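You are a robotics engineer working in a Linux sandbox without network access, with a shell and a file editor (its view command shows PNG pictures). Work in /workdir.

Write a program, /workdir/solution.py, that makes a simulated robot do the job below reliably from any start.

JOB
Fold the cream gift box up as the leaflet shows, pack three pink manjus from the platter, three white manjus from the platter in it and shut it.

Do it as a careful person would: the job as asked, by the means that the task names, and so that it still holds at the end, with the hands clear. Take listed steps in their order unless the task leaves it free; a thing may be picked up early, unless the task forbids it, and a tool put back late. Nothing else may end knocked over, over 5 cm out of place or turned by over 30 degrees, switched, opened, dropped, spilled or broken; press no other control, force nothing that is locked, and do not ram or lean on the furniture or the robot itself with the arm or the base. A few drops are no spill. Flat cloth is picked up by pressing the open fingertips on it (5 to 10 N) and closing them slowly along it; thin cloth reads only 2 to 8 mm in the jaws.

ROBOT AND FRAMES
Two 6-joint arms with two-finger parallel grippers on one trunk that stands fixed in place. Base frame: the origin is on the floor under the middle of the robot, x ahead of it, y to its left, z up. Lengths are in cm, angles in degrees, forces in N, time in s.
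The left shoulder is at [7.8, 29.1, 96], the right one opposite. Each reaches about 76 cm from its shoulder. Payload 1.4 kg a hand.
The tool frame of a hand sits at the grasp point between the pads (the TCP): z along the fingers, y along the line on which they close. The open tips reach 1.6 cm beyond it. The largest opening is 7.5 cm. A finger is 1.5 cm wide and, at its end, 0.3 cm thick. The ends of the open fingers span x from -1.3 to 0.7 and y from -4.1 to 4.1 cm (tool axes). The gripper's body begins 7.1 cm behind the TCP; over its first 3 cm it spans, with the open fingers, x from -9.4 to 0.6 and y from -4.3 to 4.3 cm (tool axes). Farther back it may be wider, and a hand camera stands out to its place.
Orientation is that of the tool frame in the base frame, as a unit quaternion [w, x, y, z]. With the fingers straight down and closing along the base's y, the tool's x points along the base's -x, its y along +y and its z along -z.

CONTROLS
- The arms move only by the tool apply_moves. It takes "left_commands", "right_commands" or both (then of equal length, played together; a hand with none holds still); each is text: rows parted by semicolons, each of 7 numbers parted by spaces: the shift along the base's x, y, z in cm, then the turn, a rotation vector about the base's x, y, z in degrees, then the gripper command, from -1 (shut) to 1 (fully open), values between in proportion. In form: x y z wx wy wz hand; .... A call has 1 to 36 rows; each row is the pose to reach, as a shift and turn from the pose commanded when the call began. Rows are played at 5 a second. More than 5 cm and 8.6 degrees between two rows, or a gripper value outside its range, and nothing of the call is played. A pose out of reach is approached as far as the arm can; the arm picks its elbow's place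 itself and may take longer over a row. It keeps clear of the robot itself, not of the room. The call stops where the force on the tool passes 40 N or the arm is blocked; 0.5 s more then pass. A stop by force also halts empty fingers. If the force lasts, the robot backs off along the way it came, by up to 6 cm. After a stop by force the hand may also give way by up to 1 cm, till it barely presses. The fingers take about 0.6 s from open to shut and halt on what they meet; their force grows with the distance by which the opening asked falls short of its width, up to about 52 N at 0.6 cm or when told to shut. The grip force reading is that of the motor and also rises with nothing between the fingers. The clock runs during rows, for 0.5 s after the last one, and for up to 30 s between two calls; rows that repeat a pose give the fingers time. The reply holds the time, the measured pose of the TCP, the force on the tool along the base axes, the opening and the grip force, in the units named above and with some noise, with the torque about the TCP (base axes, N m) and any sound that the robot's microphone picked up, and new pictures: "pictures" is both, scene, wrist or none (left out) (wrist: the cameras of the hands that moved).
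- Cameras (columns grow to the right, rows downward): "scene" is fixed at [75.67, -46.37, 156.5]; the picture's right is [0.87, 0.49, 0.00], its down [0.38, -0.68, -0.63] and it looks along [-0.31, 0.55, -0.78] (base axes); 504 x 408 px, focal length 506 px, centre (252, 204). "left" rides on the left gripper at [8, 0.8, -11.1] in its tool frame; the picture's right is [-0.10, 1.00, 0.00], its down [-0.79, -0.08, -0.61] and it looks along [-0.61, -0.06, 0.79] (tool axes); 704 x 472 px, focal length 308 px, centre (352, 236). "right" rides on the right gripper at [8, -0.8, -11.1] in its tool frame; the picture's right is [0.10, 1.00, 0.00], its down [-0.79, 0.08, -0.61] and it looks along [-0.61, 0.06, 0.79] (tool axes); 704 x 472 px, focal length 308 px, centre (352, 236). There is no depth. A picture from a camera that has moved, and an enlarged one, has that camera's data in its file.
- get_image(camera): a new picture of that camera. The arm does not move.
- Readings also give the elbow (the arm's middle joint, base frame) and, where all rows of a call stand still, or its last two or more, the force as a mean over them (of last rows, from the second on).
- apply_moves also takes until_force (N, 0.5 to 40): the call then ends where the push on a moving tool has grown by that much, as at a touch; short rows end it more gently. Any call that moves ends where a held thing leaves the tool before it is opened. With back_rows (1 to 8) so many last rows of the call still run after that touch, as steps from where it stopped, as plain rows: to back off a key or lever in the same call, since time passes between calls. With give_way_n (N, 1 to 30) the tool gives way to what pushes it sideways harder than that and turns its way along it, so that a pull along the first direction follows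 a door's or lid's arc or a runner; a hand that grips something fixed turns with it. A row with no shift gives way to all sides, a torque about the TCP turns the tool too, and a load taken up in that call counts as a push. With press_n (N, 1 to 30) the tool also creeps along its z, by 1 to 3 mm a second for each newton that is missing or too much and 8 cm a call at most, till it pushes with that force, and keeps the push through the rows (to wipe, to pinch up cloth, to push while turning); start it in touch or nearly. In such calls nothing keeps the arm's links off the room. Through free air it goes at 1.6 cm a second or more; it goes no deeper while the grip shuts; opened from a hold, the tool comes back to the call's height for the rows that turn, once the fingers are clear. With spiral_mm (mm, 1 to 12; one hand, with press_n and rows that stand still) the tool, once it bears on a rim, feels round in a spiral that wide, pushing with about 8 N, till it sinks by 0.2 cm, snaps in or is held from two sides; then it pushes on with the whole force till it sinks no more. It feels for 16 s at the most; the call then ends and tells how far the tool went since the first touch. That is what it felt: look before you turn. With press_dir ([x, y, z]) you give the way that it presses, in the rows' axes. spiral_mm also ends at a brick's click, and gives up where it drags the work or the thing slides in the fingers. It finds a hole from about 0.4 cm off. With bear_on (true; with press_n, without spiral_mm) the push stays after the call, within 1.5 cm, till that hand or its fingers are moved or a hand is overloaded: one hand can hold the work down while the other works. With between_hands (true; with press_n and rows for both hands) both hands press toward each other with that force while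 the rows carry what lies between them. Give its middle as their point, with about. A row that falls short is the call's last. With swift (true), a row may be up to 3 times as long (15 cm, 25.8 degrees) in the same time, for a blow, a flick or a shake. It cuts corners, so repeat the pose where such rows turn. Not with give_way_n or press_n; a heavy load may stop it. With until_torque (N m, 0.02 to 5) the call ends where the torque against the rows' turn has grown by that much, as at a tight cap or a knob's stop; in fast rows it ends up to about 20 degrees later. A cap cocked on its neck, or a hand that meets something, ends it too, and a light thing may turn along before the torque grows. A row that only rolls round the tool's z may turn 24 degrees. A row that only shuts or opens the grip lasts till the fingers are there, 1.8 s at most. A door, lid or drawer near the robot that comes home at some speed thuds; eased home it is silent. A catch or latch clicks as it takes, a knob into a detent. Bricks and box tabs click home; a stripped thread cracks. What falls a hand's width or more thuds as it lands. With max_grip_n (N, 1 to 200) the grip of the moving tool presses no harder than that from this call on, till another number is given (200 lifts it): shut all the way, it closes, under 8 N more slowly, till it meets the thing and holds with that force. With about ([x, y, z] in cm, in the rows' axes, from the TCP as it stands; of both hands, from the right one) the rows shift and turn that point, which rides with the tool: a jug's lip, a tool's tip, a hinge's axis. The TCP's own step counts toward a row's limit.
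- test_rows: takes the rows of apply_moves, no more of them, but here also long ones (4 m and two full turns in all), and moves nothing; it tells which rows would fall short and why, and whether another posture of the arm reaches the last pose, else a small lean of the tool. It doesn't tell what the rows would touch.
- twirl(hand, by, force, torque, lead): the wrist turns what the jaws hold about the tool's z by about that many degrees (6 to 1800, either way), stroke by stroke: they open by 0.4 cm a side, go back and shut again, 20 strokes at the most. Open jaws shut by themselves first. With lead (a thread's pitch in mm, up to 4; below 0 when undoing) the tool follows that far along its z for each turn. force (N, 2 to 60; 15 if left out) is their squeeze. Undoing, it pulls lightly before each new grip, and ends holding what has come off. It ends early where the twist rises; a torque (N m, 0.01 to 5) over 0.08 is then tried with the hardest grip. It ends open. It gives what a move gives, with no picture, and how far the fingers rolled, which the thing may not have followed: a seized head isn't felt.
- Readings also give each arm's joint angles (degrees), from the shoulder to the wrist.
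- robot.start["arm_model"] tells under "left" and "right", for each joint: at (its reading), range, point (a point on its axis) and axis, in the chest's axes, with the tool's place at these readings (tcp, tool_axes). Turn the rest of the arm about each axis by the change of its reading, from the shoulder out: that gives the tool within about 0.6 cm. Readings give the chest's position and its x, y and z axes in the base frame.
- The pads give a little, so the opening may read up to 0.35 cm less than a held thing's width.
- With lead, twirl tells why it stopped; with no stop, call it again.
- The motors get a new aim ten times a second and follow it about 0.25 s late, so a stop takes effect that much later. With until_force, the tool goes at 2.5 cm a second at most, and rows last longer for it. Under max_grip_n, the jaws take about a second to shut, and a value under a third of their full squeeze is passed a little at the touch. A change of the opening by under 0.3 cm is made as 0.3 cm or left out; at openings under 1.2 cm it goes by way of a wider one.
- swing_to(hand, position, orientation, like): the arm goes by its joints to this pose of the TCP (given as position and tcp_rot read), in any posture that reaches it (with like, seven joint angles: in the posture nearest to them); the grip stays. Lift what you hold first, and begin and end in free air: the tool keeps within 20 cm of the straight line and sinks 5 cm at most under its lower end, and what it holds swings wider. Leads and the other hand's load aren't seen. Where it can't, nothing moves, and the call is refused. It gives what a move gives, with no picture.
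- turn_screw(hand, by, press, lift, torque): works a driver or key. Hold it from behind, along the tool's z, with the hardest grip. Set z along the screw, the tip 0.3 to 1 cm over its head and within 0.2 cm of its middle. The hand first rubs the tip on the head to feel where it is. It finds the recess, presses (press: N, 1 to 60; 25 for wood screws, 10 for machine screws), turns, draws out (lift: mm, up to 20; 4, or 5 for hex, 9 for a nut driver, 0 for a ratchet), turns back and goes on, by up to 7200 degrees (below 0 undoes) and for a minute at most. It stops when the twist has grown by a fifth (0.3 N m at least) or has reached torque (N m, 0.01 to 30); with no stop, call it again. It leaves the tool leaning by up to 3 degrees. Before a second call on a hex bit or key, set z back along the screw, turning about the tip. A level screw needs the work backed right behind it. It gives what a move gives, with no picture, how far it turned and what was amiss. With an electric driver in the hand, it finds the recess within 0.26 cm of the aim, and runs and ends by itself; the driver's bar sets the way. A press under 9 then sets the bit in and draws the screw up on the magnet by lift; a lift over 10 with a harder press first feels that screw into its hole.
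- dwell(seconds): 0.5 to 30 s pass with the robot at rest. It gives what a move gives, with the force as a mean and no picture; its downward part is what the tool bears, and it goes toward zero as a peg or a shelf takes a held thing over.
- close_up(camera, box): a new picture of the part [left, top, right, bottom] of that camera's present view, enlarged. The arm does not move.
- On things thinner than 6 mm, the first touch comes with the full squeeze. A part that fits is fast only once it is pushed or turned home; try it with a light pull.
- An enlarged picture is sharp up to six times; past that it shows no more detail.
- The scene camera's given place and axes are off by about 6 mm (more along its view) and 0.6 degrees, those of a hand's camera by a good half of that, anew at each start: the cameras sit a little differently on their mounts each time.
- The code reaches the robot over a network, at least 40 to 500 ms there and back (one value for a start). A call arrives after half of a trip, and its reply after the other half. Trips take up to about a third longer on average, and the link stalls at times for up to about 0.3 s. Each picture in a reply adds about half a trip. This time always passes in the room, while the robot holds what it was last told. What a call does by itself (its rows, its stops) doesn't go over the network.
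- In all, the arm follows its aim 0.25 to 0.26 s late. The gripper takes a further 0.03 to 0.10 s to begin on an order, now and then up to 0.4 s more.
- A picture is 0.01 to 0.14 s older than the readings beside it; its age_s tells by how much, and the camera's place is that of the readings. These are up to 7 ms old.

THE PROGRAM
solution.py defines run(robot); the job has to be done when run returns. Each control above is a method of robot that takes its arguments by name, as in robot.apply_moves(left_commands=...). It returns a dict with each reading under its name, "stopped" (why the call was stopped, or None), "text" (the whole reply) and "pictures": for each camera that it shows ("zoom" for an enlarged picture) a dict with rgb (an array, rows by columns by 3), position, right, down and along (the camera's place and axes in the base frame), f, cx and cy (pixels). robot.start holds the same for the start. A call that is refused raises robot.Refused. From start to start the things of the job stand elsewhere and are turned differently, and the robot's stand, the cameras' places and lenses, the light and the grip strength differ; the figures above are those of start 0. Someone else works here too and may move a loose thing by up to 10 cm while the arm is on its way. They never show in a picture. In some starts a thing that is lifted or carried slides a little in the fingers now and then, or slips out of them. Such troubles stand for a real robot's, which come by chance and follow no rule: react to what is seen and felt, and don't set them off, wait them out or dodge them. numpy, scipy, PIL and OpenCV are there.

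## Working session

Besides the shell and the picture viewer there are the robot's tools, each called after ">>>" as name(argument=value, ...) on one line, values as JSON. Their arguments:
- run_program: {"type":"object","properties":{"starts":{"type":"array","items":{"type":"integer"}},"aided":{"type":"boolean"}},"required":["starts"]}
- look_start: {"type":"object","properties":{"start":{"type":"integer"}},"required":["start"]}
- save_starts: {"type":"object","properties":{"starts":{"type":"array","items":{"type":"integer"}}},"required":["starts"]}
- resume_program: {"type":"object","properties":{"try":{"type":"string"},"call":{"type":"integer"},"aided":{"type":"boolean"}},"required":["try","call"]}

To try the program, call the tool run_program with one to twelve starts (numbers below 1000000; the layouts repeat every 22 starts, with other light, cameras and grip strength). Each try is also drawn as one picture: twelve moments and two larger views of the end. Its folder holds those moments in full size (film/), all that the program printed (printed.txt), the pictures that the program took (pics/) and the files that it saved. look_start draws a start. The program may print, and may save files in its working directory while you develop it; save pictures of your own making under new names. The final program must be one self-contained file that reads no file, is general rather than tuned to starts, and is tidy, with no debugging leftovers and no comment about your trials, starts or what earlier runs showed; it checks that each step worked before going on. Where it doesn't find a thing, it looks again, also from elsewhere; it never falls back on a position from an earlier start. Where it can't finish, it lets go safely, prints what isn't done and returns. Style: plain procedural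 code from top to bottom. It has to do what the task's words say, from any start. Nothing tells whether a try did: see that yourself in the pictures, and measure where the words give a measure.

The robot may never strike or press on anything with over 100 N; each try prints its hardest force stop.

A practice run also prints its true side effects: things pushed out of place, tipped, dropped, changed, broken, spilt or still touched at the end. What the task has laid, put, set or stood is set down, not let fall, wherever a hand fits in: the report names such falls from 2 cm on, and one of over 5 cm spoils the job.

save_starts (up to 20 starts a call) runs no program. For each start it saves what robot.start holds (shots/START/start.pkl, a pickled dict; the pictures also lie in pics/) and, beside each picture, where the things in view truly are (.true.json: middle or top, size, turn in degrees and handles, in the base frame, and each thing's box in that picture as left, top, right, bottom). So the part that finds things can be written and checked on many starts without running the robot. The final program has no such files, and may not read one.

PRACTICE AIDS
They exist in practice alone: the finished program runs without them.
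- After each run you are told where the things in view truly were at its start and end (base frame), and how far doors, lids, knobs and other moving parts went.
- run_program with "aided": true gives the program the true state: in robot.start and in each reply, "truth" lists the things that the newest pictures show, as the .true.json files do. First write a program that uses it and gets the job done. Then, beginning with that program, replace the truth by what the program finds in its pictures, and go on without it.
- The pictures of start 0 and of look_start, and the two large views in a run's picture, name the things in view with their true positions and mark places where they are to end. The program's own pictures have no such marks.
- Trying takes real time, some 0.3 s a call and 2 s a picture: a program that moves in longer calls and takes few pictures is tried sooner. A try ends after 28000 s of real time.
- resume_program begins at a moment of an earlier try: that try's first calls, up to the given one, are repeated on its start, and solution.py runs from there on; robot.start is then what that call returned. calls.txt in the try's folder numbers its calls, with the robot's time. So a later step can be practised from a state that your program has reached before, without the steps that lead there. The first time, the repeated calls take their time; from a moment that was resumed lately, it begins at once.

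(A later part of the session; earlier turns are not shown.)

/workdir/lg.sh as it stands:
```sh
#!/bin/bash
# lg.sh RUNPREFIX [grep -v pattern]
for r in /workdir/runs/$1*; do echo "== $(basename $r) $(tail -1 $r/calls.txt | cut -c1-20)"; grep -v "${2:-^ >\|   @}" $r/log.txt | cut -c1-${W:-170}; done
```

```bash
cd /workdir; cat src/5_fold.py
```

```text
# ---------------------------------------------------------------- holding the box and working on it

def persist(what, done, step, creases, place=None, tries=5):
    """Repeat a step, each time a little differently, until a look at the box shows that it has worked."""
    for attempt in range(tries + 1):
        if done():
            return
        if attempt == tries:
            raise Trouble('could not ' + what)
        if place:
            S['attempt'] = attempt
            place()
        S['attempt'] = attempt
        try:
            step()
        except Trouble as trouble:
            print('Trying to %s: %s' % (what, trouble))
            withdraw()
        S['attempt'] = 0
        look(*creases)


def angle(name):
    return S['angle'].get(name, 0.0)


def finger(R, toward, point, gap, push, **state):
    """A waypoint that puts the tip of one finger, the one that lies in the direction given, at a point."""
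    return way(point - np.sign(R[:, 1] @ toward) * gap / 2 * R[:, 1], R, gap, push, **state)


def holds(spots, path, force, states=()):
    """Ways for a hand to press the card down at one of the spots while the path is played."""
    strongest = max((w['push'] * [1, 1, 0] for w in path if w['push'] is not None), key=np.linalg.norm)
    states = [w['angle'] for w, v in zip(path, path[1:] + [way()]) if w['angle'] != v['angle']] + list(states)
    moments = [way(push=np.zeros(3), **state) for state in states] + [way(push=-0.7 * strongest)]

    def helpers(h):
        options = []
        for (x, y, extra), pitch, side in product(spots, (-15, 0, 15, 25, 35, 45), range(-30, 31, 15)):
            p = W(x, y, 0.3)
            load = force * (max(0, pitch - 15) / 150 * radial(h, p) - UP)
            for roll in range(-90, 91, 45):
                R = tool(h, p, pitch, side, roll)
                cost = extra + abs(pitch) / 60 + max(0, pitch - 25) / 15 + abs(side) / 40 + abs(roll) / 300
                path = [dict(w, p=p, R=R, gap=0.0, push=load + w['push']) for w in moments] + [way(p - 2.5 * R[:, 2], R, 0.0)]
                options.append((cost, h, path, ('table',)))
        return options
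    return helpers


def in_line(a, b):
    """The cost of holding beside the line of the working hand's push."""
    w = max((w for w in a['path'] if w['push'] is not None), key=lambda w: np.linalg.norm(w['push'][:2]))
    return abs(cross(w['p'] - b['path'][0]['p'], w['push'])[2]) / 22


def take_places(options, spots, what, force, extra=in_line, states=()):
    """Choose a path, hold the box down with the other hand and go to the path's beginning."""
    a, b = choose_pair(options, holds(spots, options[0][2], force, states), what, extra)
    h, w = b['hand'], b['path'][0]
    travel(h, w['p'] - 2.5 * w['R'][:, 2], w['R'], 0.0, confirm_box)
    S['holder'] = h
    move(speed=0.7, **{h: [way(w['p'] + 0.4 * UP), way(w['p'], push=w['push'])]})
    if pose(h)[0][2] > TABLE + 1.5:
        raise Trouble('the holding hand has met something')
    travel(a['hand'], *[a['path'][0][key] for key in ('p', 'R', 'gap')])
    return a, b


def work(a, b, path, speed=1.0, hold=0, **options):
    """Play a path while the other hand presses and takes up most of the sideways force."""
    load = b['path'][0]['push']
    counter = [way(push=None if w['push'] is None else load - 0.7 * w['push'] * [1, 1, 0]) for w in path]
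    for left in range(4, 0, -1):
        try:
            move(speed=speed, hold=hold, options=options, **{a['hand']: path, b['hand']: counter})
            break
        except Slip:
            show('slip')  #D
            if left == 1 or len(path) > 1:
                raise
    if np.linalg.norm(miss(a['hand'])) > 3:
        raise Trouble('the %s hand is held up' % a['hand'])


def trimmed(a, b, w):
    """Go to a waypoint, adding to the push what the hand's error shows to be missing."""
    h = a['hand']
    for _ in range(5):
        work(a, b, [dict(w, push=w['push'] + a.setdefault('trim', np.zeros(3)))], 0.6)
        T, O, P, A = chain(h, S['aim'][h])
        J = np.radians(cross(A, T + O @ TIP - P))
        trim = a['trim'] + 0.7 * np.linalg.solve(0.573 * J.T @ (GIVE[:, None] * J), miss(h))
        a['trim'] = trim * min(1, 8 / max(np.linalg.norm(trim), 1e-6))
        if np.linalg.norm(miss(h)) < 0.45:
            break


def back_off(a, b, path):
    """Let the panel spring back along the given waypoints, and lift the hand."""
    path = [dict(w, push=np.zeros(3)) for w in path]
    work(a, b, path + [way(path[-1]['p'] + 3.5 * UP)])


def release(h):
    p, R = aim(h)
    move(speed=1.0, **{h: [way(push=np.zeros(3)), way(p - 2.5 * R[:, 2])]})
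    S['holder'] = None


def leave(a, b):
    release(b['hand'])
    park(a['hand'], b['hand'])


# ---------------------------------------------------------------- moving the box

def side_grips():
    """Ways to take the box by a standing side."""
    options = []
    for h, (name, sx), y, camera, lean in product(HANDS, (('ls', -1), ('rs', 1)), (-4, 0, 3, 5.5), (-1, 1), (0, 0.3, 0.6)):
        if angle(name) > 60:
            R = leaning((0, lean, -1), (0, camera, 0))
            p = on_panel(name, sx * 13.2, y)[0]
            path = [way(p - 4 * R[:, 2], R, 4.0), way(p, R, 4.0), way(p, R, 0.0)]
            options.append((abs(y - 3) / 10 + 2 * lean, h, path, (name,)))
    return options


def base_presses():
    """Ways to drag the box with both open fingertips on its base."""
    options = []
    for h, x, y, pitch, roll in product(HANDS, (-4, 0, 4), (-3, 3), (0, 15, 30, 45), (0, -45, 45)):
        if not (pitch and roll):
            p = W(x, y, 0.3)
            R = tool(h, p, pitch, 0, roll)
            path = [way(p - 3 * R[:, 2], R, 7.0), way(p + 0.4 * UP, R, 7.0), way(p, R, 7.0, -9 * UP)]
            options.append((3 + pitch / 40 + abs(x) / 10 + (y < 0) / 2, h, path, ('table',)))
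    return options


def carry(goal):
    """Slide the box to another place and bearing. Fingertips on its base slip, and take it only part of the way."""
    def at_goal(path):
        return [dict(w, p=goal[0] + spin @ (w['p'] - now[0]), R=spin @ w['R']) for w in path[::-1]]

    now, found = S['box'], []
    spin = goal[1] @ now[1].T
    for cost, h, path, touch in side_grips() + base_presses():
        S['box'] = goal
        room = rate(h, at_goal(path), touch)[0]
        S['box'] = now
        if room > 0:
            found.append((cost + max(0, 1.5 - room), h, path, touch))
    a = choose(found, 'move the box')
    h, path, end = a['hand'], a['path'], at_goal(a['path'])
    travel(h, path[0]['p'], path[0]['R'], path[0]['gap'], confirm_box)
    move(speed=1.0, hold=3, options=dict(max_grip_n=200), **{h: path[1:]})
    if end[0]['gap']:
        lead = end[0]['push'] + 4 * unit(end[0]['p'] - path[-1]['p'])
        move(speed=1.0, spin=3, hold=1, **{h: [way(push=lead), dict(end[0], push=lead)]}); show('dragged', [h])  #S
        place_box((0.6 * goal[0] + 0.4 * now[0], turn(0.3 * rotvec(spin)) @ now[1]))
    else:
        move(speed=1.0, spin=3, hold=1, **{h: dict(end[0], p=end[0]['p'] + 0.2 * UP)}); show('moved', [h])  #S
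        place_box(goal)
    move(speed=1.0, **{h: [dict(end[1], push=np.zeros(3)), way(), way(), end[2]]})
    park(h)


def beside_platter(box, shift=0):
    """The room on the table between the box at a place and the platter, were that shifted."""
    corners, (centre, axes, half) = corners_of(box), S['things']['platter']
    outline = np.concatenate(np.linspace(corners, np.roll(corners, -1, 0), 12))
    return box_distance(((outline - centre - shift) @ axes)[:, :2], half[:2]).min()


def work_place(u, v, on_table=9.0, aside=1.3):
    """The box at its bearing and as near to the given place as the other things and the table's edge allow."""
    v, farthest = max(v, S['front'] + on_table), S['back'] - corners_of((np.zeros(3), np.eye(3)))[:, 1].max()
    for left, back in sorted(product(np.arange(0, 16, 0.25), (0, 0.75, 1.5)), key=lambda d: d[0] + d[1] / 2):
        box = BEARING @ [u - left, min(v + back, farthest), TABLE], BEARING
        if beside_platter(box) > aside:
            break
    return box


def bring(*place):
    """Get the box to a work place; where the work has failed twice, set it there more exactly."""
    def there():
        off = np.linalg.norm(S['box'][0] - work_place(*place)[0]), abs(rotvec(S['box'][1] @ BEARING.T)[2])
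        return max(off[0] / 1.5, off[1] / 4) < next(limits, 1.0)

    limits = iter([0.4] * (S['attempt'] == 2))
    persist('move the box', there, lambda: carry(work_place(*place)), ())


# ---------------------------------------------------------------- folding

def brush(name, x, y, outward, states, camera, tilt, lift, squeeze, follow=0.0, lean=0.0):
    """Waypoints that raise a flat panel by the grip of one pad on its edge."""
    edge, P0 = on_panel(name, x, y)
    out = P0 @ [*outward, 0]
    along = cross(UP, out)
    R0 = frame(-UP - 0.07 * out + tilt * along, camera * along)
    path = [finger(R0, out, edge + d * out + (z - 0.15) * UP, 6.5, -down * UP - inward * out)
            for d, z, down, inward in ((1.2, 2.5, 0, 0), (1.1, 0.5, 0, 0), (0.9, 0, 2.5, 0), (0, 0, 2.5, squeeze))]
    for i, state in enumerate(states):
        edge, P = on_panel(name, x, y, **state)
        R = turn(follow * rotvec(P @ P0.T)) @ turn(lean * i / len(states) * along) @ R0
        push = P @ [-squeeze * outward[0], -squeeze * outward[1], lift * min(1, (i + 1) / 3)]
        path.append(finger(R, out, edge - 0.15 * P[:, 2], 6.5, push, **state))
    return path + [way(path[-1]['p'] + 1.5 * out, R, 6.5, np.zeros(3), **state)]


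def scoop(name, x, y, outward, states, forces, squeeze, camera, tilt, deep=1.5, gap=3.8):
    """Waypoints that push a raised panel over: with a pad behind its edge, past the upright with the tip on its face."""
    out, path = V(*outward, 0), []
    along = cross(UP, out)
    for state, force in zip(states, forces):
        edge, P = on_panel(name, x, y, **state)
        r, t = P @ [*outward, 0], P[:, 2]
        slope = np.degrees(np.arctan2(r @ UP, r @ out))
        lean = np.interp(slope, [35, 90], [0.2, 0.07])
        depth = np.interp(slope, [30, 70], [deep - 0.55, deep])
        point = edge - 0.15 * t - depth * (unit(UP + lean * out) if slope < 90 else r)
        point[2] = max(point[2], TABLE)
        push = force * t - np.interp(slope, [25, 70], [squeeze, 0]) * r
        R = frame(-UP - lean * out + tilt * along, camera * along)
        path.append(finger(R, out, point, np.interp(slope, [25, 75], [6.5, gap]), push, **state))
    first = path[0]
    low = -1.5 * UP * (first['p'][2] < TABLE + 0.8)
    before = dict(first, p=first['p'] + 1.2 * out, push=low)
    above = dict(before, p=before['p'] + (deep + 2) * UP, push=np.zeros(3))
    return [above, before, dict(first, push=first['push'] * [1, 1, 0] + low)] + path


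# Points on a panel's edge, its outward direction, places to hold the card, and the force that its crease takes.
FOLDS = {'ls': ([(-15.2, y) for y in range(-6, 7, 2)], (-1, 0), list(product((3, 6), (-5, -2.5, 0, 2.5, 5))), 3.8),
         'rs': ([(15.2, y) for y in range(-6, 7, 2)], (1, 0), list(product((-3, -6), (-5, -2.5, 0, 2.5, 5))), 3.8),
         'llw': ([(-13.95, y) for y in (19, 21, 23)], (-1, 0), list(product((2, 4.5, 7), (15.5, 17.5, 19.5))), 4.8),
         'rlw': ([(13.95, y) for y in (19, 21, 23)], (1, 0), list(product((-2, -4.5, -7), (15.5, 17.5, 19.5))), 4.8),
         'lf': ([(x, 31.35) for x in (-6, -3, 0, 3, 6)], (0, 1), list(product((-6, -3, 0, 3, 6), (17.5, 19))), 4.5)}


def fold_up(name, last):
    """Raise a side, a wing or the flap from the table and bend it to the given angle."""
    points, outward, spots, force = FOLDS[name]
    now, side = angle(name), name in ('ls', 'rs')
    first = max(now, 10)
    angles = np.linspace(first, last, max(4, int(last - first) // 9))
    forces = force * np.interp(angles, [first, first + 13, max(100, first + 14), 162], [0.2, 0.8, 0.9, 1.6])
    if side:
        forces = forces + np.interp(angles, [128, 145], [0, 2.5]) if last > 100 else np.ones(len(angles))
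    lift = force * (1, 1.15, 0.9, 1.3)[S['attempt'] % 4]
    touch = ('table', name) + (name[0] + 'fe', name[0] + 'be') * side
    options = []
    for h, point, camera, tilt in product(HANDS, points, (-1, 1), (0, -0.1, 0.1, -0.2, 0.2)):
        path = scoop(name, *point, outward, [{name: a} for a in angles], forces, 1.4 * force, camera, tilt)
        if now < 6:
            states = [{name: a} for a in range(5, 36, 5)]
            path = brush(name, *point, outward, states, camera, tilt, lift, 2.1 * max(lift, 4.5)) + path[1:]
        options.append((abs(tilt) * 10 + side * (abs(point[1]) / 12 + (SIDE[h] == outward[0])), h, path, touch))
    a, b = take_places(options, [(x, y, 0) for x, y in spots], 'fold the ' + TITLES[name], 19.0 + 3 * (S['attempt'] > 0))
    path = a['path']
    if now < 6:
        work(a, b, path[1:4], 0.6)
        work(a, b, path[4:11], 1.5, 12); show('up', [a['hand']])  #S
        work(a, b, path[11:12])
        path = path[11:]
    work(a, b, path[1:3], 0.5)
    work(a, b, path[3:], hold=1); show('over', [a['hand']])  #S
    if last > 100:
        call('dwell', seconds=8)
    back_off(a, b, path[-2:len(path) * 4 // 9:-1])
    S['angle'][name] = 0.66 * (last - 10) if last > 100 else 85
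    leave(a, b)


def fold_ear(name, last):
    """Pinch an ear from above, so far out that the fingers clear the side, and turn it round its upright crease."""
    sx, sy, wall = (1 if name[0] == 'r' else -1), (1 if name[1] == 'b' else -1), name[0] + 's'
    strokes, options = ([(0, last), (0, 105)] if angle(name) < 40 else [(0, last), (14, last)]), []
    leans = [(lean, lean) for lean in np.arange(-4, 5) * 0.15] + [(0.6, 0.3), (0.8, 0.4)]
    for h, camera, lean, upright, (ahead, end) in product(HANDS, (-1, 1), leans, (84, 87, 90), strokes):
        slant = np.arctan(lean[1]) + 0.74 * (camera == sy)
        out, path = np.clip(10.6 + 2.3 * np.tan(slant), 11, 12.6), []
        for a, s in zip(np.linspace(angle(name), end, 11), [min(angle(wall), upright)] + [upright] * 10):
            point = on_panel(name, sx * 12.9, sy * out, **{name: a, wall: s})[0]
            P = on_panel(name, 0, 0, **{name: max(a, angle(name) + ahead), wall: upright})[1]
            R = P @ frame([-sx, sy * np.interp(a, [20, 150], lean), 0], [0, camera, 0])
            path.append(way(point, R, 0.0, np.zeros(3), **{name: a, wall: s}))
        sprung = min(path, key=lambda w: abs(w['angle'][name] - 0.62 * end))
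        before, after = [[dict(w, p=w['p'] - back * w['R'][:, 2], gap=3.0) for back in (4, 0)] for w in (path[0], sprung)]
        cost = 2 * abs(lean[0]) + np.ptp(lean) + (upright - 84) / 8 + ahead / 20 + (3 if end < last else 9 * max(0, slant - 0.55))
        options.append((cost, h, before + path + after[::-1], (name, wall)))
    spots = [(-sx * x, -sy * y, max(0, abs(y) - 5) / 15) for x in (0, 5.5) for y in (-10.5, -4.5, 0, 4.5, 10.5)]
    spots += [(x, 17, 0.9) for x in (-6, 0, 6)]
    a, b = take_places(options, spots, 'fold the ' + TITLES[name], 12.0, lambda a, b: 0.0)
    path = a['path']
    work(a, b, path[1:2])
    work(a, b, path[2:3], hold=5, max_grip_n=25); show('pinch', [a['hand']])  #S
    work(a, b, path[3:-2], hold=1); show('over', [a['hand']])  #S
    call('dwell', seconds=7)
    work(a, b, [w for w in path[-3:1:-1] if w['angle'][name] >= path[-1]['angle'][name]]); show('back', [a['hand']])  #S
    work(a, b, path[-2:-1], hold=3)
    work(a, b, path[-1:], max_grip_n=200)
    S['angle'].update(path[-1]['angle'])
    leave(a, b)


def set_crease(name, fold, last, least, most, place):
    """Fold a panel, further each time, until it stays at the least angle."""
    tried = []

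    def step():
        short = least + 3 - angle(name) if tried and angle(name) > least - 14 else 0
        tried.append(min(most, (tried or [last])[-1] + short / 0.66))
        fold(name, tried[-1])

    persist('fold the ' + TITLES[name], lambda: angle(name) >= least, step, (name,), place)


def lift_front():
    """Raise the front strip a little by its side edge."""
    states = [dict(fw=a, wt=0.15 * a, iw=0.15 * a) for a in (1, 2.5, 5, 8, 12, 16, 20, 24, 28, 32)]
    options = []
    for h, sx, camera, follow in product(HANDS, (-1, 1), (-1, 1), (0, 0.3, 0.6)):
        path = brush('iw', sx * 9.72, -15.5, (sx, 0), states, camera, 0, 1.5, 9.0, follow, 10)
        path.append(dict(path[-1], p=path[-1]['p'] + 3 * UP))
        options.append(((SIDE[h] == sx) + 1 - follow, h, path, ('table', 'iw', 'wt', 'fw')))
    a, b = take_places(options, list(product((-4, -2, 0, 2, 4), (-6.5, -5, -3), [0])), 'lift the front', 23.0)
    work(a, b, a['path'][1:4], 0.6)
    work(a, b, a['path'][4:-2], 1.5); show('up', [a['hand']])  #S
    call('dwell', seconds=4)
    work(a, b, a['path'][-2:])
    S['angle']['fw'] = 12
    leave(a, b)


def raise_front():
    """Raise the front wall, and crease the wall top by turning the pinched inner wall against it."""
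    angles, total = np.linspace(angle('fw'), 78, 9), angle('wt') + angle('iw')
    states = [strip_at(a, total + np.interp(a, [angles[0], angles[0] + 30], [0, 12])) for a in angles]
    options = []
    for h, x, camera, tilt, low in product(HANDS, (-2.5, 0, 2.5), (-1, 1), (0, -0.15, 0.15), (8, 16, 26)):
        path = scoop('iw', x, -18.22, (0, -1), states, [1.7] * 9, 2.0, camera, tilt, 2.0, 6.5)
        G = frame([tilt, 1, 0], [camera, 0, 0])
        for fw, bend, force in [(76, 14, 0), (76, 14, 0), (60, 35, 4), (43, 58, 5), (low + 8, 80, 6), (low, 92, 6), (30, 60, 0)]:
            state = strip_at(fw, bend)
            point, P = on_panel('iw', x, -15.2, **state)
            push = on_panel('fw', 0, 0, **state)[1] @ [0, -force, -0.8 * force]
            path.append(way(point, P @ G, 3.0 * (len(path) == 12), push, **state))
        path += [dict(path[-1], gap=4.0), dict(path[-1], p=path[-1]['p'] - 4.5 * path[-1]['R'][:, 2], gap=4.0)]
        options.append((abs(x) / 12 + abs(tilt) * 5 + abs(low - 16) / 30, h, path, ('table', 'iw', 'wt', 'fw')))
    spots = [(x, y, max(0, y) / 5) for x in (-6, -3, 0, 3, 6) for y in (-1, 1.5, 4)]
    a, b = take_places(options, spots, 'raise the front', 18.0)
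    h, path = a['hand'], a['path']
    work(a, b, path[1:12]); show('over', [h])  #S
    work(a, b, path[12:13], 0.7)
    work(a, b, path[13:14], 3.0, 4, max_grip_n=200); show('pinch', [h])  #S
    work(a, b, path[14:18], hold=1); show('bent', [h])  #S
    call('dwell', seconds=7)
    for w in path[18:]:
        work(a, b, [w], hold=2)
    S['angle'].update(strip_at(26, 55))
    leave(a, b)


# The front wall's angle, the total bend of the wall top and the downward push, on the way over the ears and to the pinch.
ROLL = [(80, 88, 3), (84, 103, 4), (87, 118, 6), (89, 131, 8)]
CLOSE = [(90, 141, 11), (90, 148, 14), (90, 155, 17)]
LOCKED = dict(fw=90, wt=80, iw=100, rs=90, ls=90, rfe=90, lfe=90)


def roll_paths():
    """Ways to push the front strip over the ears with one finger, to pinch it, and to tip the hand till its palm lies on it."""
    inward, options = V(0, 1, 0), []
    fw, total = angle('fw'), angle('wt') + angle('iw')
    states = [(fw - 12, total, 0)] + [(fw + f * max(0, 74 - fw), total + 12 * f, 2 * f) for f in np.linspace(0, 1, 4)]
    states += [s for s in ROLL if s[1] > min(total + 15, 125)] + CLOSE
    for h, camera, tilt, lean in product(HANDS, (-1, 1), (0, 0.15, -0.15), (0.1, 0.2)):
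        x, path = 3.8 * camera, []
        for fw, total, force in states:
            R = leaning((tilt * camera, lean * np.interp(total, [100, 150], [1, 0]), -1), (camera, 0, 0))
            state = strip_at(fw, total)
            point, P = on_panel('iw', x, -17.3, **state)
            point = point - 0.15 * P[:, 2] - np.interp(fw + total, [50, 85, 97, 163, 180], [1.1, 0.55, 0.3, 0.22, 0]) * inward
            wall = on_panel('fw', x, -12.75, **state)[0] - 0.15 * inward
            span = abs((point - wall) @ R[:, 1]) + np.interp(fw + total, [187, 205, 220], [1.7, 0.7, 0.2])
            push = force * P[:, 2] * ([1, 1, 1] if force < 2.5 else UP) if force < 10 else -force * UP
            path.append(finger(R, inward, point, min(span, 7.5) * (fw + total > 110), push, **state))
        shut = [way(W(x, -7.25, 2.3), R, 0.0, np.zeros(3), **strip_at(90, 180))
                for R in (R, leaning((0.53 * camera, 0, -1), (camera, 0, 0)))]
        path = [dict(path[0], p=path[0]['p'] + 3 * UP)] + path + shut
        options.append((abs(tilt) * 5 + (0.2 - lean) * 3, h, path, ('iw', 'wt', 'fw', 'rfe', 'lfe', 'base', 'palm')))
    return options


def press_home(h, force, lever):
    """Bear on the wall top with the palm, tipping the hand on so that the fingers take none of the load."""
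    T, O = true_chain(h, led(h, S['aim'][h], -force * UP, PALM))[:2]
    spin = turn(lever * O[:, 1])
    move(speed=1.4, **{h: way(T + O @ PALM + spin @ O @ (TIP - PALM), spin @ O)}); show('down', [h])  #S
    call('dwell', seconds=2); show('dwell', [h])  #S


def roll_front():
    """Roll the front strip over the ears, pinch it and press it down till its tabs click into the base."""
    spots = [(x, y, max(0, y - 2) / 5) for x in (-6, -3, 0, 3, 6) for y in (2, 4, 5.5)]
    swing = [strip_at(93, total) for total in range(60, 130, 10)]
    a, b = take_places(roll_paths(), spots, 'roll the front', 16.0, lambda a, b: 0.0, swing)
    h, (*path, upright, tipped), S['clicks'] = a['hand'], a['path'], 0
    work(a, b, path[1:6]); show('raised', [h])  #S
    for w in path[6:-3]:
        trimmed(a, b, w); show('roll %d' % sum(w['angle'].values()), [h])  #S
    for w in path[-3:]:
        if pose(h)[0][2] > TABLE + 2.85:
            work(a, b, [dict(w, gap=0.0)], 0.6, 1, max_grip_n=12); show('close', [h])  #S
    for grip, force, lever in ((10, 29, 8), (10, 32, 10), (10, 32, 14), (16, 35, 14), (6, 35, 10), (10, 35, 18)):
        with suppress(Stop):
            work(a, b, [dict(upright, push=-6 * UP)], hold=4, max_grip_n=200); show('pinch', [h])  #S
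        pinched = S['reply'][h + '_finger_gap'] < 1.15
        if pinched and pose(h)[0][2] < TABLE + 3.2:
            with suppress(Stop):
                work(a, b, [tipped], hold=1, max_grip_n=grip); show('tipped', [h])  #S
                press_home(h, force, lever)
            if S['clicks'] >= 2:
                break
            work(a, b, [tipped]); show('relaxed', [h])  #S
        with suppress(Stop):
            sink = np.clip(2 - 3 * miss(h)[2], 0, 7) if pinched else 15
            work(a, b, [dict(upright, push=-sink * UP)], hold=3, max_grip_n=5); show('seat', [h])  #S
    else:
        work(a, b, [dict(upright, gap=7.5)], hold=5)
        raise Trouble('the tabs do not click')
    S['angle'].update(LOCKED)
    withdraw()


def tilt_tray(last):
    """Crease the back wall by tipping the tray over it while the lid lies on the table."""
    states = [dict(base=a, bw=a) for a in np.linspace(0, last, 6)]
    options = []
    for h, sx, y, lean, flip in product(HANDS, (-1, 1), (-3, 0, 3), (0, 0.2, 0.4, 0.6, 0.8), (-1, 1)):
        name, toward = 'ls' if sx < 0 else 'rs', unit([-sx, lean, 0])
        G = frame(toward, flip * cross(UP, toward))
        places = [on_panel(name, sx * 12.6, y, **state) for state in states]
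        path = [way(p, P @ G, 0.0, -3 * UP * (i > 0), **states[i]) for i, (p, P) in enumerate(places)]
        opened = [dict(path[0], p=path[0]['p'] - back * path[0]['R'][:, 2], gap=4.0) for back in (5, 0)]
        options.append((abs(y) / 6 + abs(lean - 0.4), h, opened + path, (name,)))
    a = choose(options, 'crease the back wall')
    h, path = a['hand'], a['path']
    travel(h, path[0]['p'], path[0]['R'], 4.0, confirm_box)
    move(speed=1.0, hold=3, options=dict(max_grip_n=200), **{h: path[1:3]})
    move(speed=1.0, spin=3, **{h: path[3:]})
    call('dwell', seconds=6)
    move(speed=1.0, spin=3, hold=1, **{h: path[-2:1:-1]})
    move(speed=1.0, **{h: [path[1], way(), way(), path[0]]})
    S['angle']['bw'] = 0.42 * last
    park(h)


def raise_a_side():
    """Raise a side where the blank lies, so that there is something to carry it by; drag a far blank nearer first."""
    far = S['attempt'] < 3 and max(from_shoulder(h, S['box'][0]) for h in HANDS) > 58.5
    for name in () if far else ('rs', 'ls') if S['attempt'] == 4 else ('ls', 'rs'):
        with suppress(NoRoom):
            return fold_up(name, 147)
    carry(work_place(17, 36, 9, 2))


def fold_tray():
    """Steps 2 to 6 of the leaflet: the sides, the ears and the double front wall."""
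    def straighten():
        bring(22, 39, 9 if angle('fw') > 6 else 16)
        for name in tops:
            persist('straighten the ' + TITLES[name], lambda: angle(name) > min(tops[name] - 4, 80),
                    lambda: fold_up(name, 94), (name,), tries=3)

    tops = {}
    persist('raise a side', lambda: max(angle('ls'), angle('rs')) > 60, raise_a_side, ('ls', 'rs'), tries=7)
    for name in ('ls', 'rs'):
        set_crease(name, fold_up, 147, 78, 152, lambda: bring(17, 36, 9, 3))
        tops[name] = angle(name)
    for name, last in (('lbe', 154), ('rbe', 154), ('rfe', 150)):
        set_crease(name, fold_ear, last, 84, 166, lambda: bring(16.5, 35.5))
    set_crease('lfe', fold_ear, 150, 84, 166, lambda: bring(22, 39, 16))
    persist('raise the front wall', lambda: angle('fw') > 12 and angle('wt') + angle('iw') > 30,
            lambda: raise_front() if angle('fw') > 6 else lift_front(), ('fw', 'wt'), straighten)
    persist('lock the front wall', lambda: angle('fw') > 72 and S['clicks'] >= 2, roll_front, ('fw', 'wt', 'iw'), straighten)
    S['angle'].update(LOCKED)
    S['fixed'] = set(LOCKED)


def fold_lid():
    """Steps 7 and 8 of the leaflet: the back wall, the wings and the tuck flap."""
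    for name, *angles in (('lf', 113, 58, 120), ('rlw', 151, 88, 164), ('llw', 151, 88, 164)):
        set_crease(name, fold_up, *angles, lambda: bring(9.5, 26, 2.5))
    persist('raise the back wall', lambda: angle('bw') > 15, lambda: tilt_tray(60), ('bw',), lambda: bring(20, 32))
```

```bash
cd /workdir; cat src/6_pack.py; cat mk.sh; cat dev/hooks.py dev/watch.py dev/lg.sh
```

```text
# ---------------------------------------------------------------- packing
GRIP_POINT = np.array([-0.25, 0.0, -0.9])
SLOTS = {'pink': [(0, -3.0), (-6.0, -3.0), (6.0, -3.0)], 'white': [(0, 3.2), (-6.0, 3.2), (6.0, 3.2)]}
CARRY_HEIGHT = TABLE + 7.8


def grips(h, centre, gap, touch):
    """Ways to stand over a manju with level jaws, each a path from the carrying height down to it."""
    options = []
    for bearing, pitch in product(range(-90, 91, 15), (-15, 0, 10, 20, 27, 34, 40, 45, 49, 52)):
        ahead = turn(bearing * UP) @ radial(h, centre)
        R = turn(-pitch * cross(UP, ahead)) @ frame(-UP, -ahead)
        p = centre + 0.2 * UP - R @ GRIP_POINT
        path = [way(p + rise * UP, R, gap) for rise in (CARRY_HEIGHT - centre[2], 3, 1.5, 0)]
        options.append((abs(bearing) / 150 + abs(pitch) / 80, h, path, touch))
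    return ranked(options, enough=0.8)


def pitch_of(way_in):
    return np.degrees(np.arcsin(-way_in['path'][0]['R'][2, 0]))


def free_places(colour):
    """Places on the floor of the box for a manju, with the cost of each."""
    inside = [m['at'] for m in S['manjus'] if in_box(m['at'])]
    places = []
    for row in SLOTS:
        for i, (x, y) in enumerate(SLOTS[row]):
            shifts = sorted(product(np.arange(-1, 1.1, 0.5), repeat=2), key=lambda d: np.hypot(*d))
            spots = [W(x + dx, y + dy, 1.7) for dx, dy in shifts if abs(x + dx) < 6.6 and -3.6 < y + dy < 3.8]
            spots = [p for p in spots if all(np.linalg.norm(p - q) > 5.2 for q in inside)]
            if spots:
                places.append((3 * (row != colour) + 0.5 * (i > 0), spots[0]))
    return sorted(places, key=lambda o: o[0])[:3]


def set_down(h, path, above):
    """Lower the manju along a path till it stands, let go of it and rise again."""
    move(speed=1.0, hold=1, **{h: [dict(w, p=w['p'] + above * UP, gap=0.0) for w in path[1:3]]})
    settle(h)
    move(speed=0.5, hold=1, **{h: way(aim(h)[0] - 1.4 * UP)}); show('set', [h])  #S
    held = S['reply'][h + '_finger_gap'] > 3.4
    move(hold=3, **{h: way(gap=path[0]['gap'])})
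    move(speed=1.0, options=dict(max_grip_n=200), **{h: [way(aim(h)[0] + 1.5 * UP), path[1], path[0]]})
    if not held:
        raise Trouble('the manju has slipped out')


def transfer(manju):
    """Take a manju gently, carry it low over the wall and set it down in the box."""
    S['manjus'] = [m for m in S['manjus'] if m is not manju]
    try:
        plans = []
        for h in HANDS:
            picks = grips(h, manju['at'], 5.9 if in_box(manju['at']) else 7.0, ('table', 'platter'))
            for cost, place in free_places(manju['colour']) if picks else ():
                for a, b in product(picks, grips(h, place, 5.7, ('table',))):
                    tilt = abs(pitch_of(a) - pitch_of(b))
                    plans.append((cost + a['cost'] + b['cost'] - 3 * (a['room'] + b['room']) + tilt / 12 + 9 * (tilt > 25),
                                  tilt, a, b, place))
    finally:
        S['manjus'].append(manju)
    if not plans:
        raise NoRoom('the manju is out of reach')
    _, tilt, a, b, place = min(plans, key=lambda o: o[0])
    debug('pack', a, b)  #D
    h, down, over = a['hand'], a['path'], b['path']
    travel(h, down[0]['p'], down[0]['R'], down[0]['gap'])
    move(speed=1.5, hold=1, **{h: down[1]})
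    shift = (sight_manju(h, manju) - manju['at']) * [1, 1, 0]
    if np.linalg.norm(shift) > 1.3:
        raise Trouble('the manju has been moved')
    down = [dict(w, p=w['p'] + shift) for w in down]
    move(speed=1.0, hold=1, **{h: down[1:3]})
    settle(h)
    move(speed=0.7, hold=1, **{h: way(aim(h)[0] + down[3]['p'] - down[2]['p'])}); show('down', [h])  #S
    move(hold=8, options=dict(max_grip_n=3.5), **{h: way(gap=0.0)}); show('grip', [h])  #S
    if not 3.4 < S['reply'][h + '_finger_gap'] < 5.2:
        move(speed=1.5, **{h: [way(gap=down[0]['gap']), way(), way(), down[0]]})
        raise Trouble('the manju is not in the jaws')
    low = down[3]['p'][2] - pose(h)[0][2]
    try:
        move(speed=1.5, spin=5, **{h: [dict(down[0], gap=0.0), dict(over[0], gap=0.0)]})
        confirm_box()
    except Trouble:
        if S['reply'][h + '_finger_gap'] > 3.4:
            move(speed=1.5, spin=5, **{h: dict(down[0], gap=0.0)})
            set_down(h, down, -low)
        raise
    set_down(h, over, 1.6 * np.sin(np.radians(tilt)) - low)
    manju.update(at=place, packed=True)
    try: sight_manju(h, manju)  #D
    except Trouble: pass  #D
    park(h)


def rim_pushes(shift, cost):
    """Ways to push the platter along one of its axes with shut fingers at its rim."""
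    centre, axes, half = S['things']['platter']
    ahead, options = unit(shift), []
    for h, offset, pitch, side, roll in product(HANDS, np.arange(-3, 4) * 1.5, (0, 15, 30, 40, 47), (-15, 0, 15), (-45, 0, 45)):
        p = centre - (np.abs(ahead @ axes) @ half + 0.4) * ahead + offset * cross(UP, ahead)
        R = tool(h, p, pitch, side, roll)
        path = [way(p - 1.6 * ahead + z * UP, R, 0.0, -force * UP) for z, force in ((4, 0), (0.5, 0), (-0.1, 2))]
        if posture(h, p + shift, R) is not None:
            path.append(way(p - 0.1 * UP, R, 0.0, 2.5 * ahead - 2 * UP))
            options.append((cost + abs(offset) / 3 + pitch / 60 + abs(side) / 40 + abs(roll) / 200, h, path, ('table', 'platter')))
    return options


def push_platter(length, cost):
    """Push the platter along the best of its axes, and keep count of how far the hands have moved it."""
    centre, axes, _ = S['things']['platter']
    shifts = [length * d for d in (*axes.T[:2], *-axes.T[:2]) if cost(length * d) < -1]
    shifts = [d for d in shifts if beside_platter(S['box'], d) > 0.5 and ((centre + d) @ BEARING)[1] > S['front'] + 8]
    a = choose([option for d in shifts for option in rim_pushes(d, cost(d))], 'move the platter')
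    h, path = a['hand'], a['path']
    ahead = unit(path[3]['p'] - path[2]['p'])
    travel(h, path[0]['p'], path[0]['R'], 0.0)
    move(speed=0.7, hold=1, **{h: path[1:] + [way(path[3]['p'] + length * ahead)]}); show('pushed', [h])  #S
    move(speed=1.0, **{h: [way(aim(h)[0] - 1.5 * ahead, push=np.zeros(3)), way(path[0]['p'] + length * ahead)]})
    park(h)
    S['things']['platter'] = centre + length * ahead, *S['things']['platter'][1:]
    look()
    S['pushed'] = S['pushed'] + S['things']['platter'][0] - centre


def fetch(manju):
    """Bring the platter a little nearer for a manju on it that lies too far away."""
    def distance(shift):
        return min(from_shoulder(h, manju['at'] + shift) for h in HANDS)

    centre, axes, half = S['things']['platter']
    if distance(0) < 62 or box_distance((manju['at'] - centre) @ axes, half) > 2:
        raise Trouble('there is no room for a hand at the manju')
    push_platter(3.8, lambda shift: distance(shift) - distance(0))


def put_platter_back():
    away = np.linalg.norm(S['pushed'])
    push_platter(np.abs(S['pushed'] @ S['things']['platter'][1]).max(), lambda shift: np.linalg.norm(S['pushed'] + shift) - away)


def pack(colour):
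    def left():
        return sorted((m for m in S['manjus'] if m['colour'] == colour and not m['packed']),
                      key=lambda m: (not in_box(m['at']), (m['at'] @ BEARING)[1]))

    def step():
        manju = left()[S['attempt'] // 2 % len(left())]
        slots = [W(x, y, 1.7) for row in SLOTS.values() for x, y in row]
        if not manju['seen']:
            park(*HANDS, aside=1.0)
        elif np.linalg.norm(slots - manju['at'], axis=1).min() < 0.9:
            manju['packed'] = True
        else:
            try:
                transfer(manju)
            except NoRoom:
                fetch(manju)

    for count in (2, 1, 0):
        persist('pack a %s manju' % colour, lambda: len(left()) <= count, step, (), lambda: bring(20, 32), tries=7)
    persist('put the platter back', lambda: np.linalg.norm(S['pushed']) < 4.4, put_platter_back, ())


# ---------------------------------------------------------------- shutting

def tucking(x, R):
    """Waypoints of a fingertip that bends the flap in and goes down with it behind the front wall."""
    flap, path = angle('lf'), []
    for lid, bend in ((64, flap - 30), (64, flap), (64, (flap + 112) / 2), (64, 112), (70, 112), (75, 108)):
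        p, P = on_panel('lf', x, 30.0, bw=90, l=lid, lf=bend)
        p = p - 0.25 * P[:, 2]
        path.append(way(p, R, 0.0, 0.07 * max(0, bend - flap) * unit(W(x, 7.65, 5.3) - p)))
    return path + [way(W(x, -10.5, 7.5), R, 0.0, np.zeros(3))]


def tuckers(h):
    """Ways for a hand to pin the front wall while the lid comes over, and then to tuck the flap."""
    options = []
    for x, pitch, slant, flip in product((0, 1.5, 3), (0.85, 1.1), (-0.3, 0, 0.3), (-1, 1)):
        R = leaning((slant, pitch, -1), (flip, 0, 0))
        seat = finger(R, UP, W(x, -6.7, 5.3), 1.8, -9 * UP)
        path = [way(seat['p'] + V(0, y, z), R, 1.8, np.zeros(3)) for y, z in ((-2.5, 2.5), (-0.1, 0.8))] + [seat]
        path.append(dict(path[1], p=path[1]['p'] + V(0, -1, 0.4)))
        path += [way(W(x, y, z), R, 0.0, np.zeros(3)) for y, z in ((-10.3, 6.3), (-10.8, 10))]
        options.append((abs(x) / 5 + abs(slant) * 2 + 1.1 - pitch, h, path + tucking(x, R), ('fw', 'wt', 'iw', 'rfe', 'lfe')))
    return options


def astride(x, pitch, flip, lid, force):
    """A waypoint with one open finger behind the back wall and the other on the lid."""
    slope = np.radians(90 - lid)
    R = leaning((pitch, -np.tan(slope + np.arcsin(1.5 * np.cos(slope) / 7.6)), -1), (flip, 0, 0))
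    return finger(R, V(0, 1, 0), W(x, 7.85, 4.0), 7.4, force * V(0, -np.sin(slope), -np.cos(slope)), bw=90, l=lid)


def lid_swings():
    """Ways for the left hand to swing the lid over and to end astride its crease."""
    back, lid = angle('bw'), min(angle('l'), 47)
    states = [dict(bw=a, l=b) for a, b in np.linspace((back, lid), (90, lid + 8), 2 + int(max(0, 90 - back)) // 10)]
    states += [dict(bw=90, l=a) for a in np.linspace(lid + 8, 56, 2 + int(48 - lid) // 10)[1:]]
    depths = [0.5, 2.5, 3, 9.8] if lid < 20 else [7, 7, 7, 9.8]
    options = []
    for x, pitch, lean, flip in product((0, 1.5, 3), (0, 0.2, 0.4, 0.6, 0.8), (0.15, 0.3, 0.5), (-1, 1)):
        path = []
        for state in states:
            total = state['bw'] + state['l']
            edge, P = on_panel('l', x, 27.25, **state)
            fingers = pitch * np.interp(total, [60, 150], [1, 0.6]), -np.interp(total, [30, 80, 146], [lean, 0.55, 0.7]), -1
            R = leaning(fingers, (flip, 0, 0))
            p = touching(R, edge, P[:, 2], P[:, 1], np.interp(total, [20, 70, 115, 146], depths))[0]
            path.append(finger(R, V(0, -1, 0), p, np.interp(total, [100, 146], [0, 7.4]), 1.3 * P[:, 2], **state))
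        shutting = [astride(x, 0.6 * pitch, flip, l, force) for l, force in ((64, 1.5), (70, 2), (77, 5), (90, 10))]
        behind = dict(shutting[0], p=shutting[0]['p'] + V(0, 1.6, -0.6), push=-1.5 * UP)
        before = dict(path[0], p=path[0]['p'] + V(0, 2.5, 0), push=np.zeros(3))
        path = [dict(before, p=before['p'] + 3 * UP), before] + path + [behind] + shutting
        options.append((abs(x) / 10 + pitch + 2 * (0.5 - lean), 'left', path, ('l', 'lf', 'bw')))
    return options


def shut_lid():
    def offset(a, b):
        return abs((a['path'][-1]['p'] - b['path'][-1]['p']) @ V(1, 0, 0))

    def backing(w, tuck):
        return dict(w, push=w['push'] - 0.6 * tuck['push'] * [1, 1, 0])

    a, b = choose_pair(lid_swings(), tuckers, 'shut the lid', offset)
    h, path, k, pin = a['hand'], a['path'], b['hand'], b['path']
    travel(k, pin[0]['p'], pin[0]['R'], pin[0]['gap'], confirm_box)
    move(speed=0.7, hold=1, **{k: pin[1:3]}); show('seat', [k])  #S
    travel(h, path[0]['p'], path[0]['R'], path[0]['gap'])
    move(speed=1.0, **{h: path[1:3]})
    for w in path[3:-3]:
        move(speed=0.7, hold=1, **{h: w})
        if miss(h) @ unit(w['push']) > 1.3:
            raise Trouble('the lid sticks')
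    show('lid', [h])  #D
    move(speed=0.7, **{k: pin[3:6]})
    place_box((W(0, -miss(h) @ V(0, 1, 0), 0), S['box'][1]))
    tuck = tucking((pin[2]['p'] - W(0, 0, 0)) @ V(1, 0, 0), pin[2]['R'])
    move(speed=0.5, **{k: tuck[:2]})
    move(speed=0.4, hold=1, **{k: tuck[2:4], h: [backing(path[-4], w) for w in tuck[2:4]]}); show('tuck')  #S
    move(speed=0.3, hold=1, **{k: tuck[4:6], h: [backing(w, t) for w, t in zip(path[-3:], tuck[4:6])]}); show('in')  #S
    move(speed=0.4, hold=1, **{k: way(push=np.zeros(3)), h: path[-2]})
    move(speed=0.7, **{k: tuck[6]})
    S['angle'].update(bw=90, l=80, lf=95)
    park(k)
    move(speed=0.5, hold=1, **{h: path[-1]})
    bear_on_lid(h)


def bear_on_lid(h):
    move(hold=2, **{h: way(push=-14 * UP)}); show('press', [h])  #S
    call('dwell', seconds=8)
    S['angle'].update(bw=90, l=90, lf=88)
    move(speed=0.5, **{h: [way(push=np.zeros(3)), way(aim(h)[0] + V(0, 0.5, 4))]})
    park(h)
    call('dwell', seconds=5)


def press_lid():
    """Press down a lid whose flap is in but which stands a little open."""
    options = []
    for h, x, y, pitch in product(HANDS, (-3, 0, 3), (20, 23), (0, 15, 30)):
        ajar, shut = on_panel('l', x, y)[0], on_panel('l', x, y, bw=90, l=90)[0]
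        R = tool(h, shut, pitch)
        options.append((abs(x) / 6 + (23 - y) / 6 + pitch / 30, h, [way(ajar + 3 * UP, R, 0.0), way(shut, R, 0.0)], ('l', 'lf')))
    a = choose(options, 'press the lid down')
    h, (above, down) = a['hand'], a['path']
    travel(h, above['p'], above['R'], 0.0, confirm_box)
    move(speed=0.5, **{h: down})
    bear_on_lid(h)


def shut_box():
    def tucked():
        return angle('bw') + angle('l') > 163

    persist('shut the lid', lambda: angle('bw') > 80 and angle('bw') + angle('l') > 174.5,
            lambda: press_lid() if tucked() else shut_lid(), ('bw', 'l', 'lf'), lambda: tucked() or bring(20, 32))


# ---------------------------------------------------------------- the job

def run(robot):
    steps = [('find the things and calibrate the arms', survey),
             ('fold the tray', fold_tray),
             ('fold the back wall, the wings and the flap', fold_lid),
             ('pack the pink manjus', lambda: pack('pink')),
             ('pack the white manjus', lambda: pack('white')),
             ('shut the box', shut_box)]
    begin(robot)
    steps = resumed(robot, steps)  #D
    for i, (_, step) in enumerate(steps):
        try:
            step()
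        except Trouble as trouble:
            withdraw()
            print('Stopped: %s. Not done: %s.' % (trouble, '; '.join(what for what, _ in steps[i:])))
            return
    print('The box is folded, packed and shut.')
#!/bin/bash
# ./mk.sh aided|seeing|final ["RESUME tuple"] [extra files]
cd /workdir; mode=$1; resume=${2:-None}; shift; shift
case $mode in
aided) ( cat src/[12356]*.py; echo 'SL=[SLOT,mirror(SLOT)]'; sed -e '/^from model/d' -e 's/project(/project0(/g' -e 's/SLOTS/SL/' dev/edge.py; cat dev/vis0.py dev/hooks.py dev/aided.py "$@"; echo "RESUME=$resume" ) > solution.py;;
seeing) ( cat src/[1-6]*.py dev/hooks.py dev/watch.py "$@"; echo "RESUME=$resume" ) > solution.py;;
final) cat src/[1-6]*.py | sed -e '/  #D$/d' -e 's/; show(.*  #S$//' > solution.py;;
esac
python3 -m py_compile solution.py

# ======== dev helpers
import pickle, os, glob, time
from collections import Counter
np.set_printoptions(precision=2, suppress=True, linewidth=200)
D={'n':0,'T':{},'M':[],'shown':{}}
DRY=globals().get('DRY',False)
_call=call
def note(r):
    t=r.get('truth')
    if t:
        for x in t:
            if 'manju' in x['name']: continue
            k=x['name'].replace('cream gift box','').strip() or 'box'
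            if 'now' in x: k=''.join(w[0] for w in k.split())
            D['T'][k]=dict(x,n=D['n'])
        D['M']=[x for x in t if 'manju' in x['name']]
def call(name,**k):
    r=_call(name,**k); D['n']+=1; note(r)
    if name not in ('close_up','get_image'):
        for l in r['text'].split('\n'):
            if l and not l.startswith(('clock','left_','right_','chest','left joints allow','right joints allow','stops so far')): print('   #',D['n'],l[:200])
    return r
def dump(tag,extra=None):
    if not DRY: pickle.dump(({a:b for a,b in S.items() if a not in('robot','reply')},D,{a:b for a,b in S['reply'].items() if a not in('pictures','truth')},extra),open('%s_%d.pkl'%(tag,D['n']),'wb'))
def resumed(robot,steps):
    if not RESUME or (robot.start['clock']<1 and not DRY): note(robot.start); return steps[:globals().get('LAST',9)]
    for run,n,first in RESUME if isinstance(RESUME,list) else [RESUME]:
        a,b,r,_=pickle.load(open(glob.glob('/workdir/runs/%s/'%run)[0]+'state_%d.pkl'%n,'rb'))
        if np.abs(np.subtract(r['right_joint angles'],robot.start['right_joint angles'])).max()<0.5 and abs(r['clock']-robot.start['clock'])<8: break
    S.update(a); D.update(b); D['shown']={}
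    if DRY: S['reply']=r
    return first if isinstance(first,list) else steps[first:]
def tbox():
    b=D['T']['box']; return np.array([b['centre'][0],b['centre'][1],72.0]),turn([0,0,b['yaw']])
def angles():
    return ' '.join(f"{k}={v['now']:.0f}" for k,v in D['T'].items() if 'now' in v and v['n']==D['n'] and abs(v['now']-D['shown'].get(k,0))>0.9 and not D['shown'].update({k:v['now']}))
def show(tag='',hands=HANDS):
    if DRY: return
    r=S['reply']; o,B=S['box']; s=f"[{D['n']}] {tag}"
    for h in hands:
        p,R=pose(h); a,Ra=aim(h)
        s+=f" {h[0].upper()} {(B.T@(p-o)).round(1)} e{(B.T@(p-a)).round(1)} F{(B.T@r[h+'_contact_force']).round(0)} g{r[h+'_finger_gap']:.1f}"
    b=D['T'].get('box')
    print(re.sub(' +',' ',s).replace('[ ','['),angles(),(f"box{(B.T@(np.array(b['centre'])-o)).round(1)[:2]}{b['yaw']-rotvec(B)[2]:.0f}" if b and b['n']==D['n'] else ''))
def debug(what,*os):
    o,B=S['box']
    print(re.sub(' +',' ',' > '+what+' '+' '.join(f"{a['hand'][0]} c{a['cost']:.1f} {a['why'][1]}{a['why'][0]:.1f} p{(B.T@(a['path'][0]['p']-o)).round(0)} z{(B.T@a['path'][0]['R'][:,2]).round(1)[:2]}" for a in os)).replace('[ ','['),'ap%.1f'%apart(os[0]['balls'],os[1]['balls'][:,-3:]).min() if len(os)>1 and what!='pack' else '')
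_ranked=ranked
def ranked(options, enough=1.5, keep=200):
    out=_ranked(options, enough, keep)
    if not out and DRY and globals().get('WHYALL'):
        c=Counter(); best={}
        for cost,h,path,touch in options[:600]:
            WHY[0]=(0,'reach'); r,_=rate(h,path,touch); k=h[0]+':'+WHY[0][1]; c[k]+=1; best[k]=max(best.get(k,-99),r)
        print('   why',len(out),'of',len(options),*[f'{k} n{n} {best[k]:.1f};' for k,n in c.most_common(6)])
    return out
import builtins
def print(*a,**k):
    if DRY or str(a[0]).startswith(('Stopped','The box is')): builtins.print(*a,**k)
    if not DRY:
        with open('log.txt','a') as f: builtins.print(*a,**k,file=f)

# ======== logs against the truth, and checkpoints
T0=time.time()
def small(view): return {k:v for k,v in view.items() if k not in('tone','picture')}
def seen(kind,view,creases,res,guess):
    box,a,q=res; n=D['n']; b=D['T'].get('box'); o=box[0]@BEARING; s=''
    if b and b['n']==n:
        e=np.array(b['centre'])-box[0]; D.setdefault('e0',e); s=f"e{(e-D['e0'])[:2].round(1)} {b['yaw']-rotvec(box[1])[2]:.0f}"
    tr={k:v['now'] for k,v in D['T'].items() if 'now' in v and v['n']==n}
    if kind=='look' or q<0.65:
        print(re.sub(' +',' ',f" = [{n}] {kind} u{o[0]:.1f} v{o[1]:.1f} {rotvec(box[1])[2]:.0f} q{q:.2f} {s}"),*[f"{k}{a.get(k,0):.0f}"+(f"/{tr[k]:.0f}" if k in tr and abs(tr[k]-a.get(k,0))>2.5 else '') for k in PANELS if k in creases or abs(a.get(k,0)-S['angle'].get(k,0))>2.5 or abs(tr.get(k,a.get(k,0))-a.get(k,0))>4])
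    pickle.dump(dict(kind=kind,view=small(view),creases=creases,prior=dict(S['angle']),guess=guess,res=res,truth=tr,tbox=b if b and b['n']==n else None),open('v_%d.pkl'%n,'wb'))
def seen_food(view,found,h=None):
    e0=D.get('e0',np.zeros(3))*[1,1,0]; M=D['M']
    err=[min([np.linalg.norm(x['centre']-e0-m['at']) for x in M if m['colour'] in x['name']]+[9]) for m in found]
    if h or len(found)<sum(not m['packed'] for m in S['manjus']) or max(err+[0])>0.8 or not S['manjus']: print('   food',D['n'],h or '',np.round(err,1),np.round([m['score'] for m in found]))
    if h or S['angle'].get('bw',0)>10 or not S['manjus']: pickle.dump(dict(view=small(view),M=M,e0=e0,h=h,S={k:S[k] for k in('box','things','manjus','angle')}),open('f_%d.pkl'%D['n'],'wb'))
def checkpoint(): dump('state'); print('   @',D['n'],'cpu %d wall %d'%(time.process_time(),time.time()-T0))
if DRY:
    def look(*c): S['angle']={k:np.float64(v+S['dice'].normal()) for k,v in S['angle'].items()}
    def confirm_box(): pass
    _sp=push_platter
    def push_platter(*a):
        c=S['things']['platter'][0]; _sp(*a); d=S['things']['platter'][0]-c
        for m in S['manjus']:
            if not m['packed']: m['at']=m['at']+d
    def glance(box,c): return box,S['angle'],1
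    def sight_manju(h,m): return m['at']
    def survey():
        S['box']=tbox(); S['manjus']=[dict(colour=x['name'].split()[0],at=np.array(x['centre']),seen=True,packed=False) for x in D['M']]
        c=np.mean([m['at'] for m in S['manjus']],0); S['things']['platter']=(np.array([c[0],c[1],72.4]),BEARING,PLATTER)
        pic=S['robot'].start['pictures']['scene']; globals()['scene_view']=lambda: view_of(pic,*given(pic)); find_bounds()
        print('front',S['front'],'true',(c@BEARING)[1]-24,'back',S['back'])
        park(*HANDS)
        for h in HANDS:
            n=0
            for st in STANCES:
                for w in over_blank(h,*st) if n<5 else (): travel(h,w['p'],w['R'],7.5); n+=1
            print('views',h,n); park(h)
#!/bin/bash
# lg.sh run_start 'from-regex' lines [width]
grep -v '   @\|   off \|   reset ' /workdir/runs/${1%_*}_start${1#*_}/log.txt | awk -v p="$2" '$0~p{f=1} f' | sed -e 's/; the commanded pose.*//' -e 's/the move ended early: //' -e 's/\. /  /g' -e 's/\.\]/]/g' -e 's/  */ /g' | head -${3:-40} | cut -c1-${4:-150}
```

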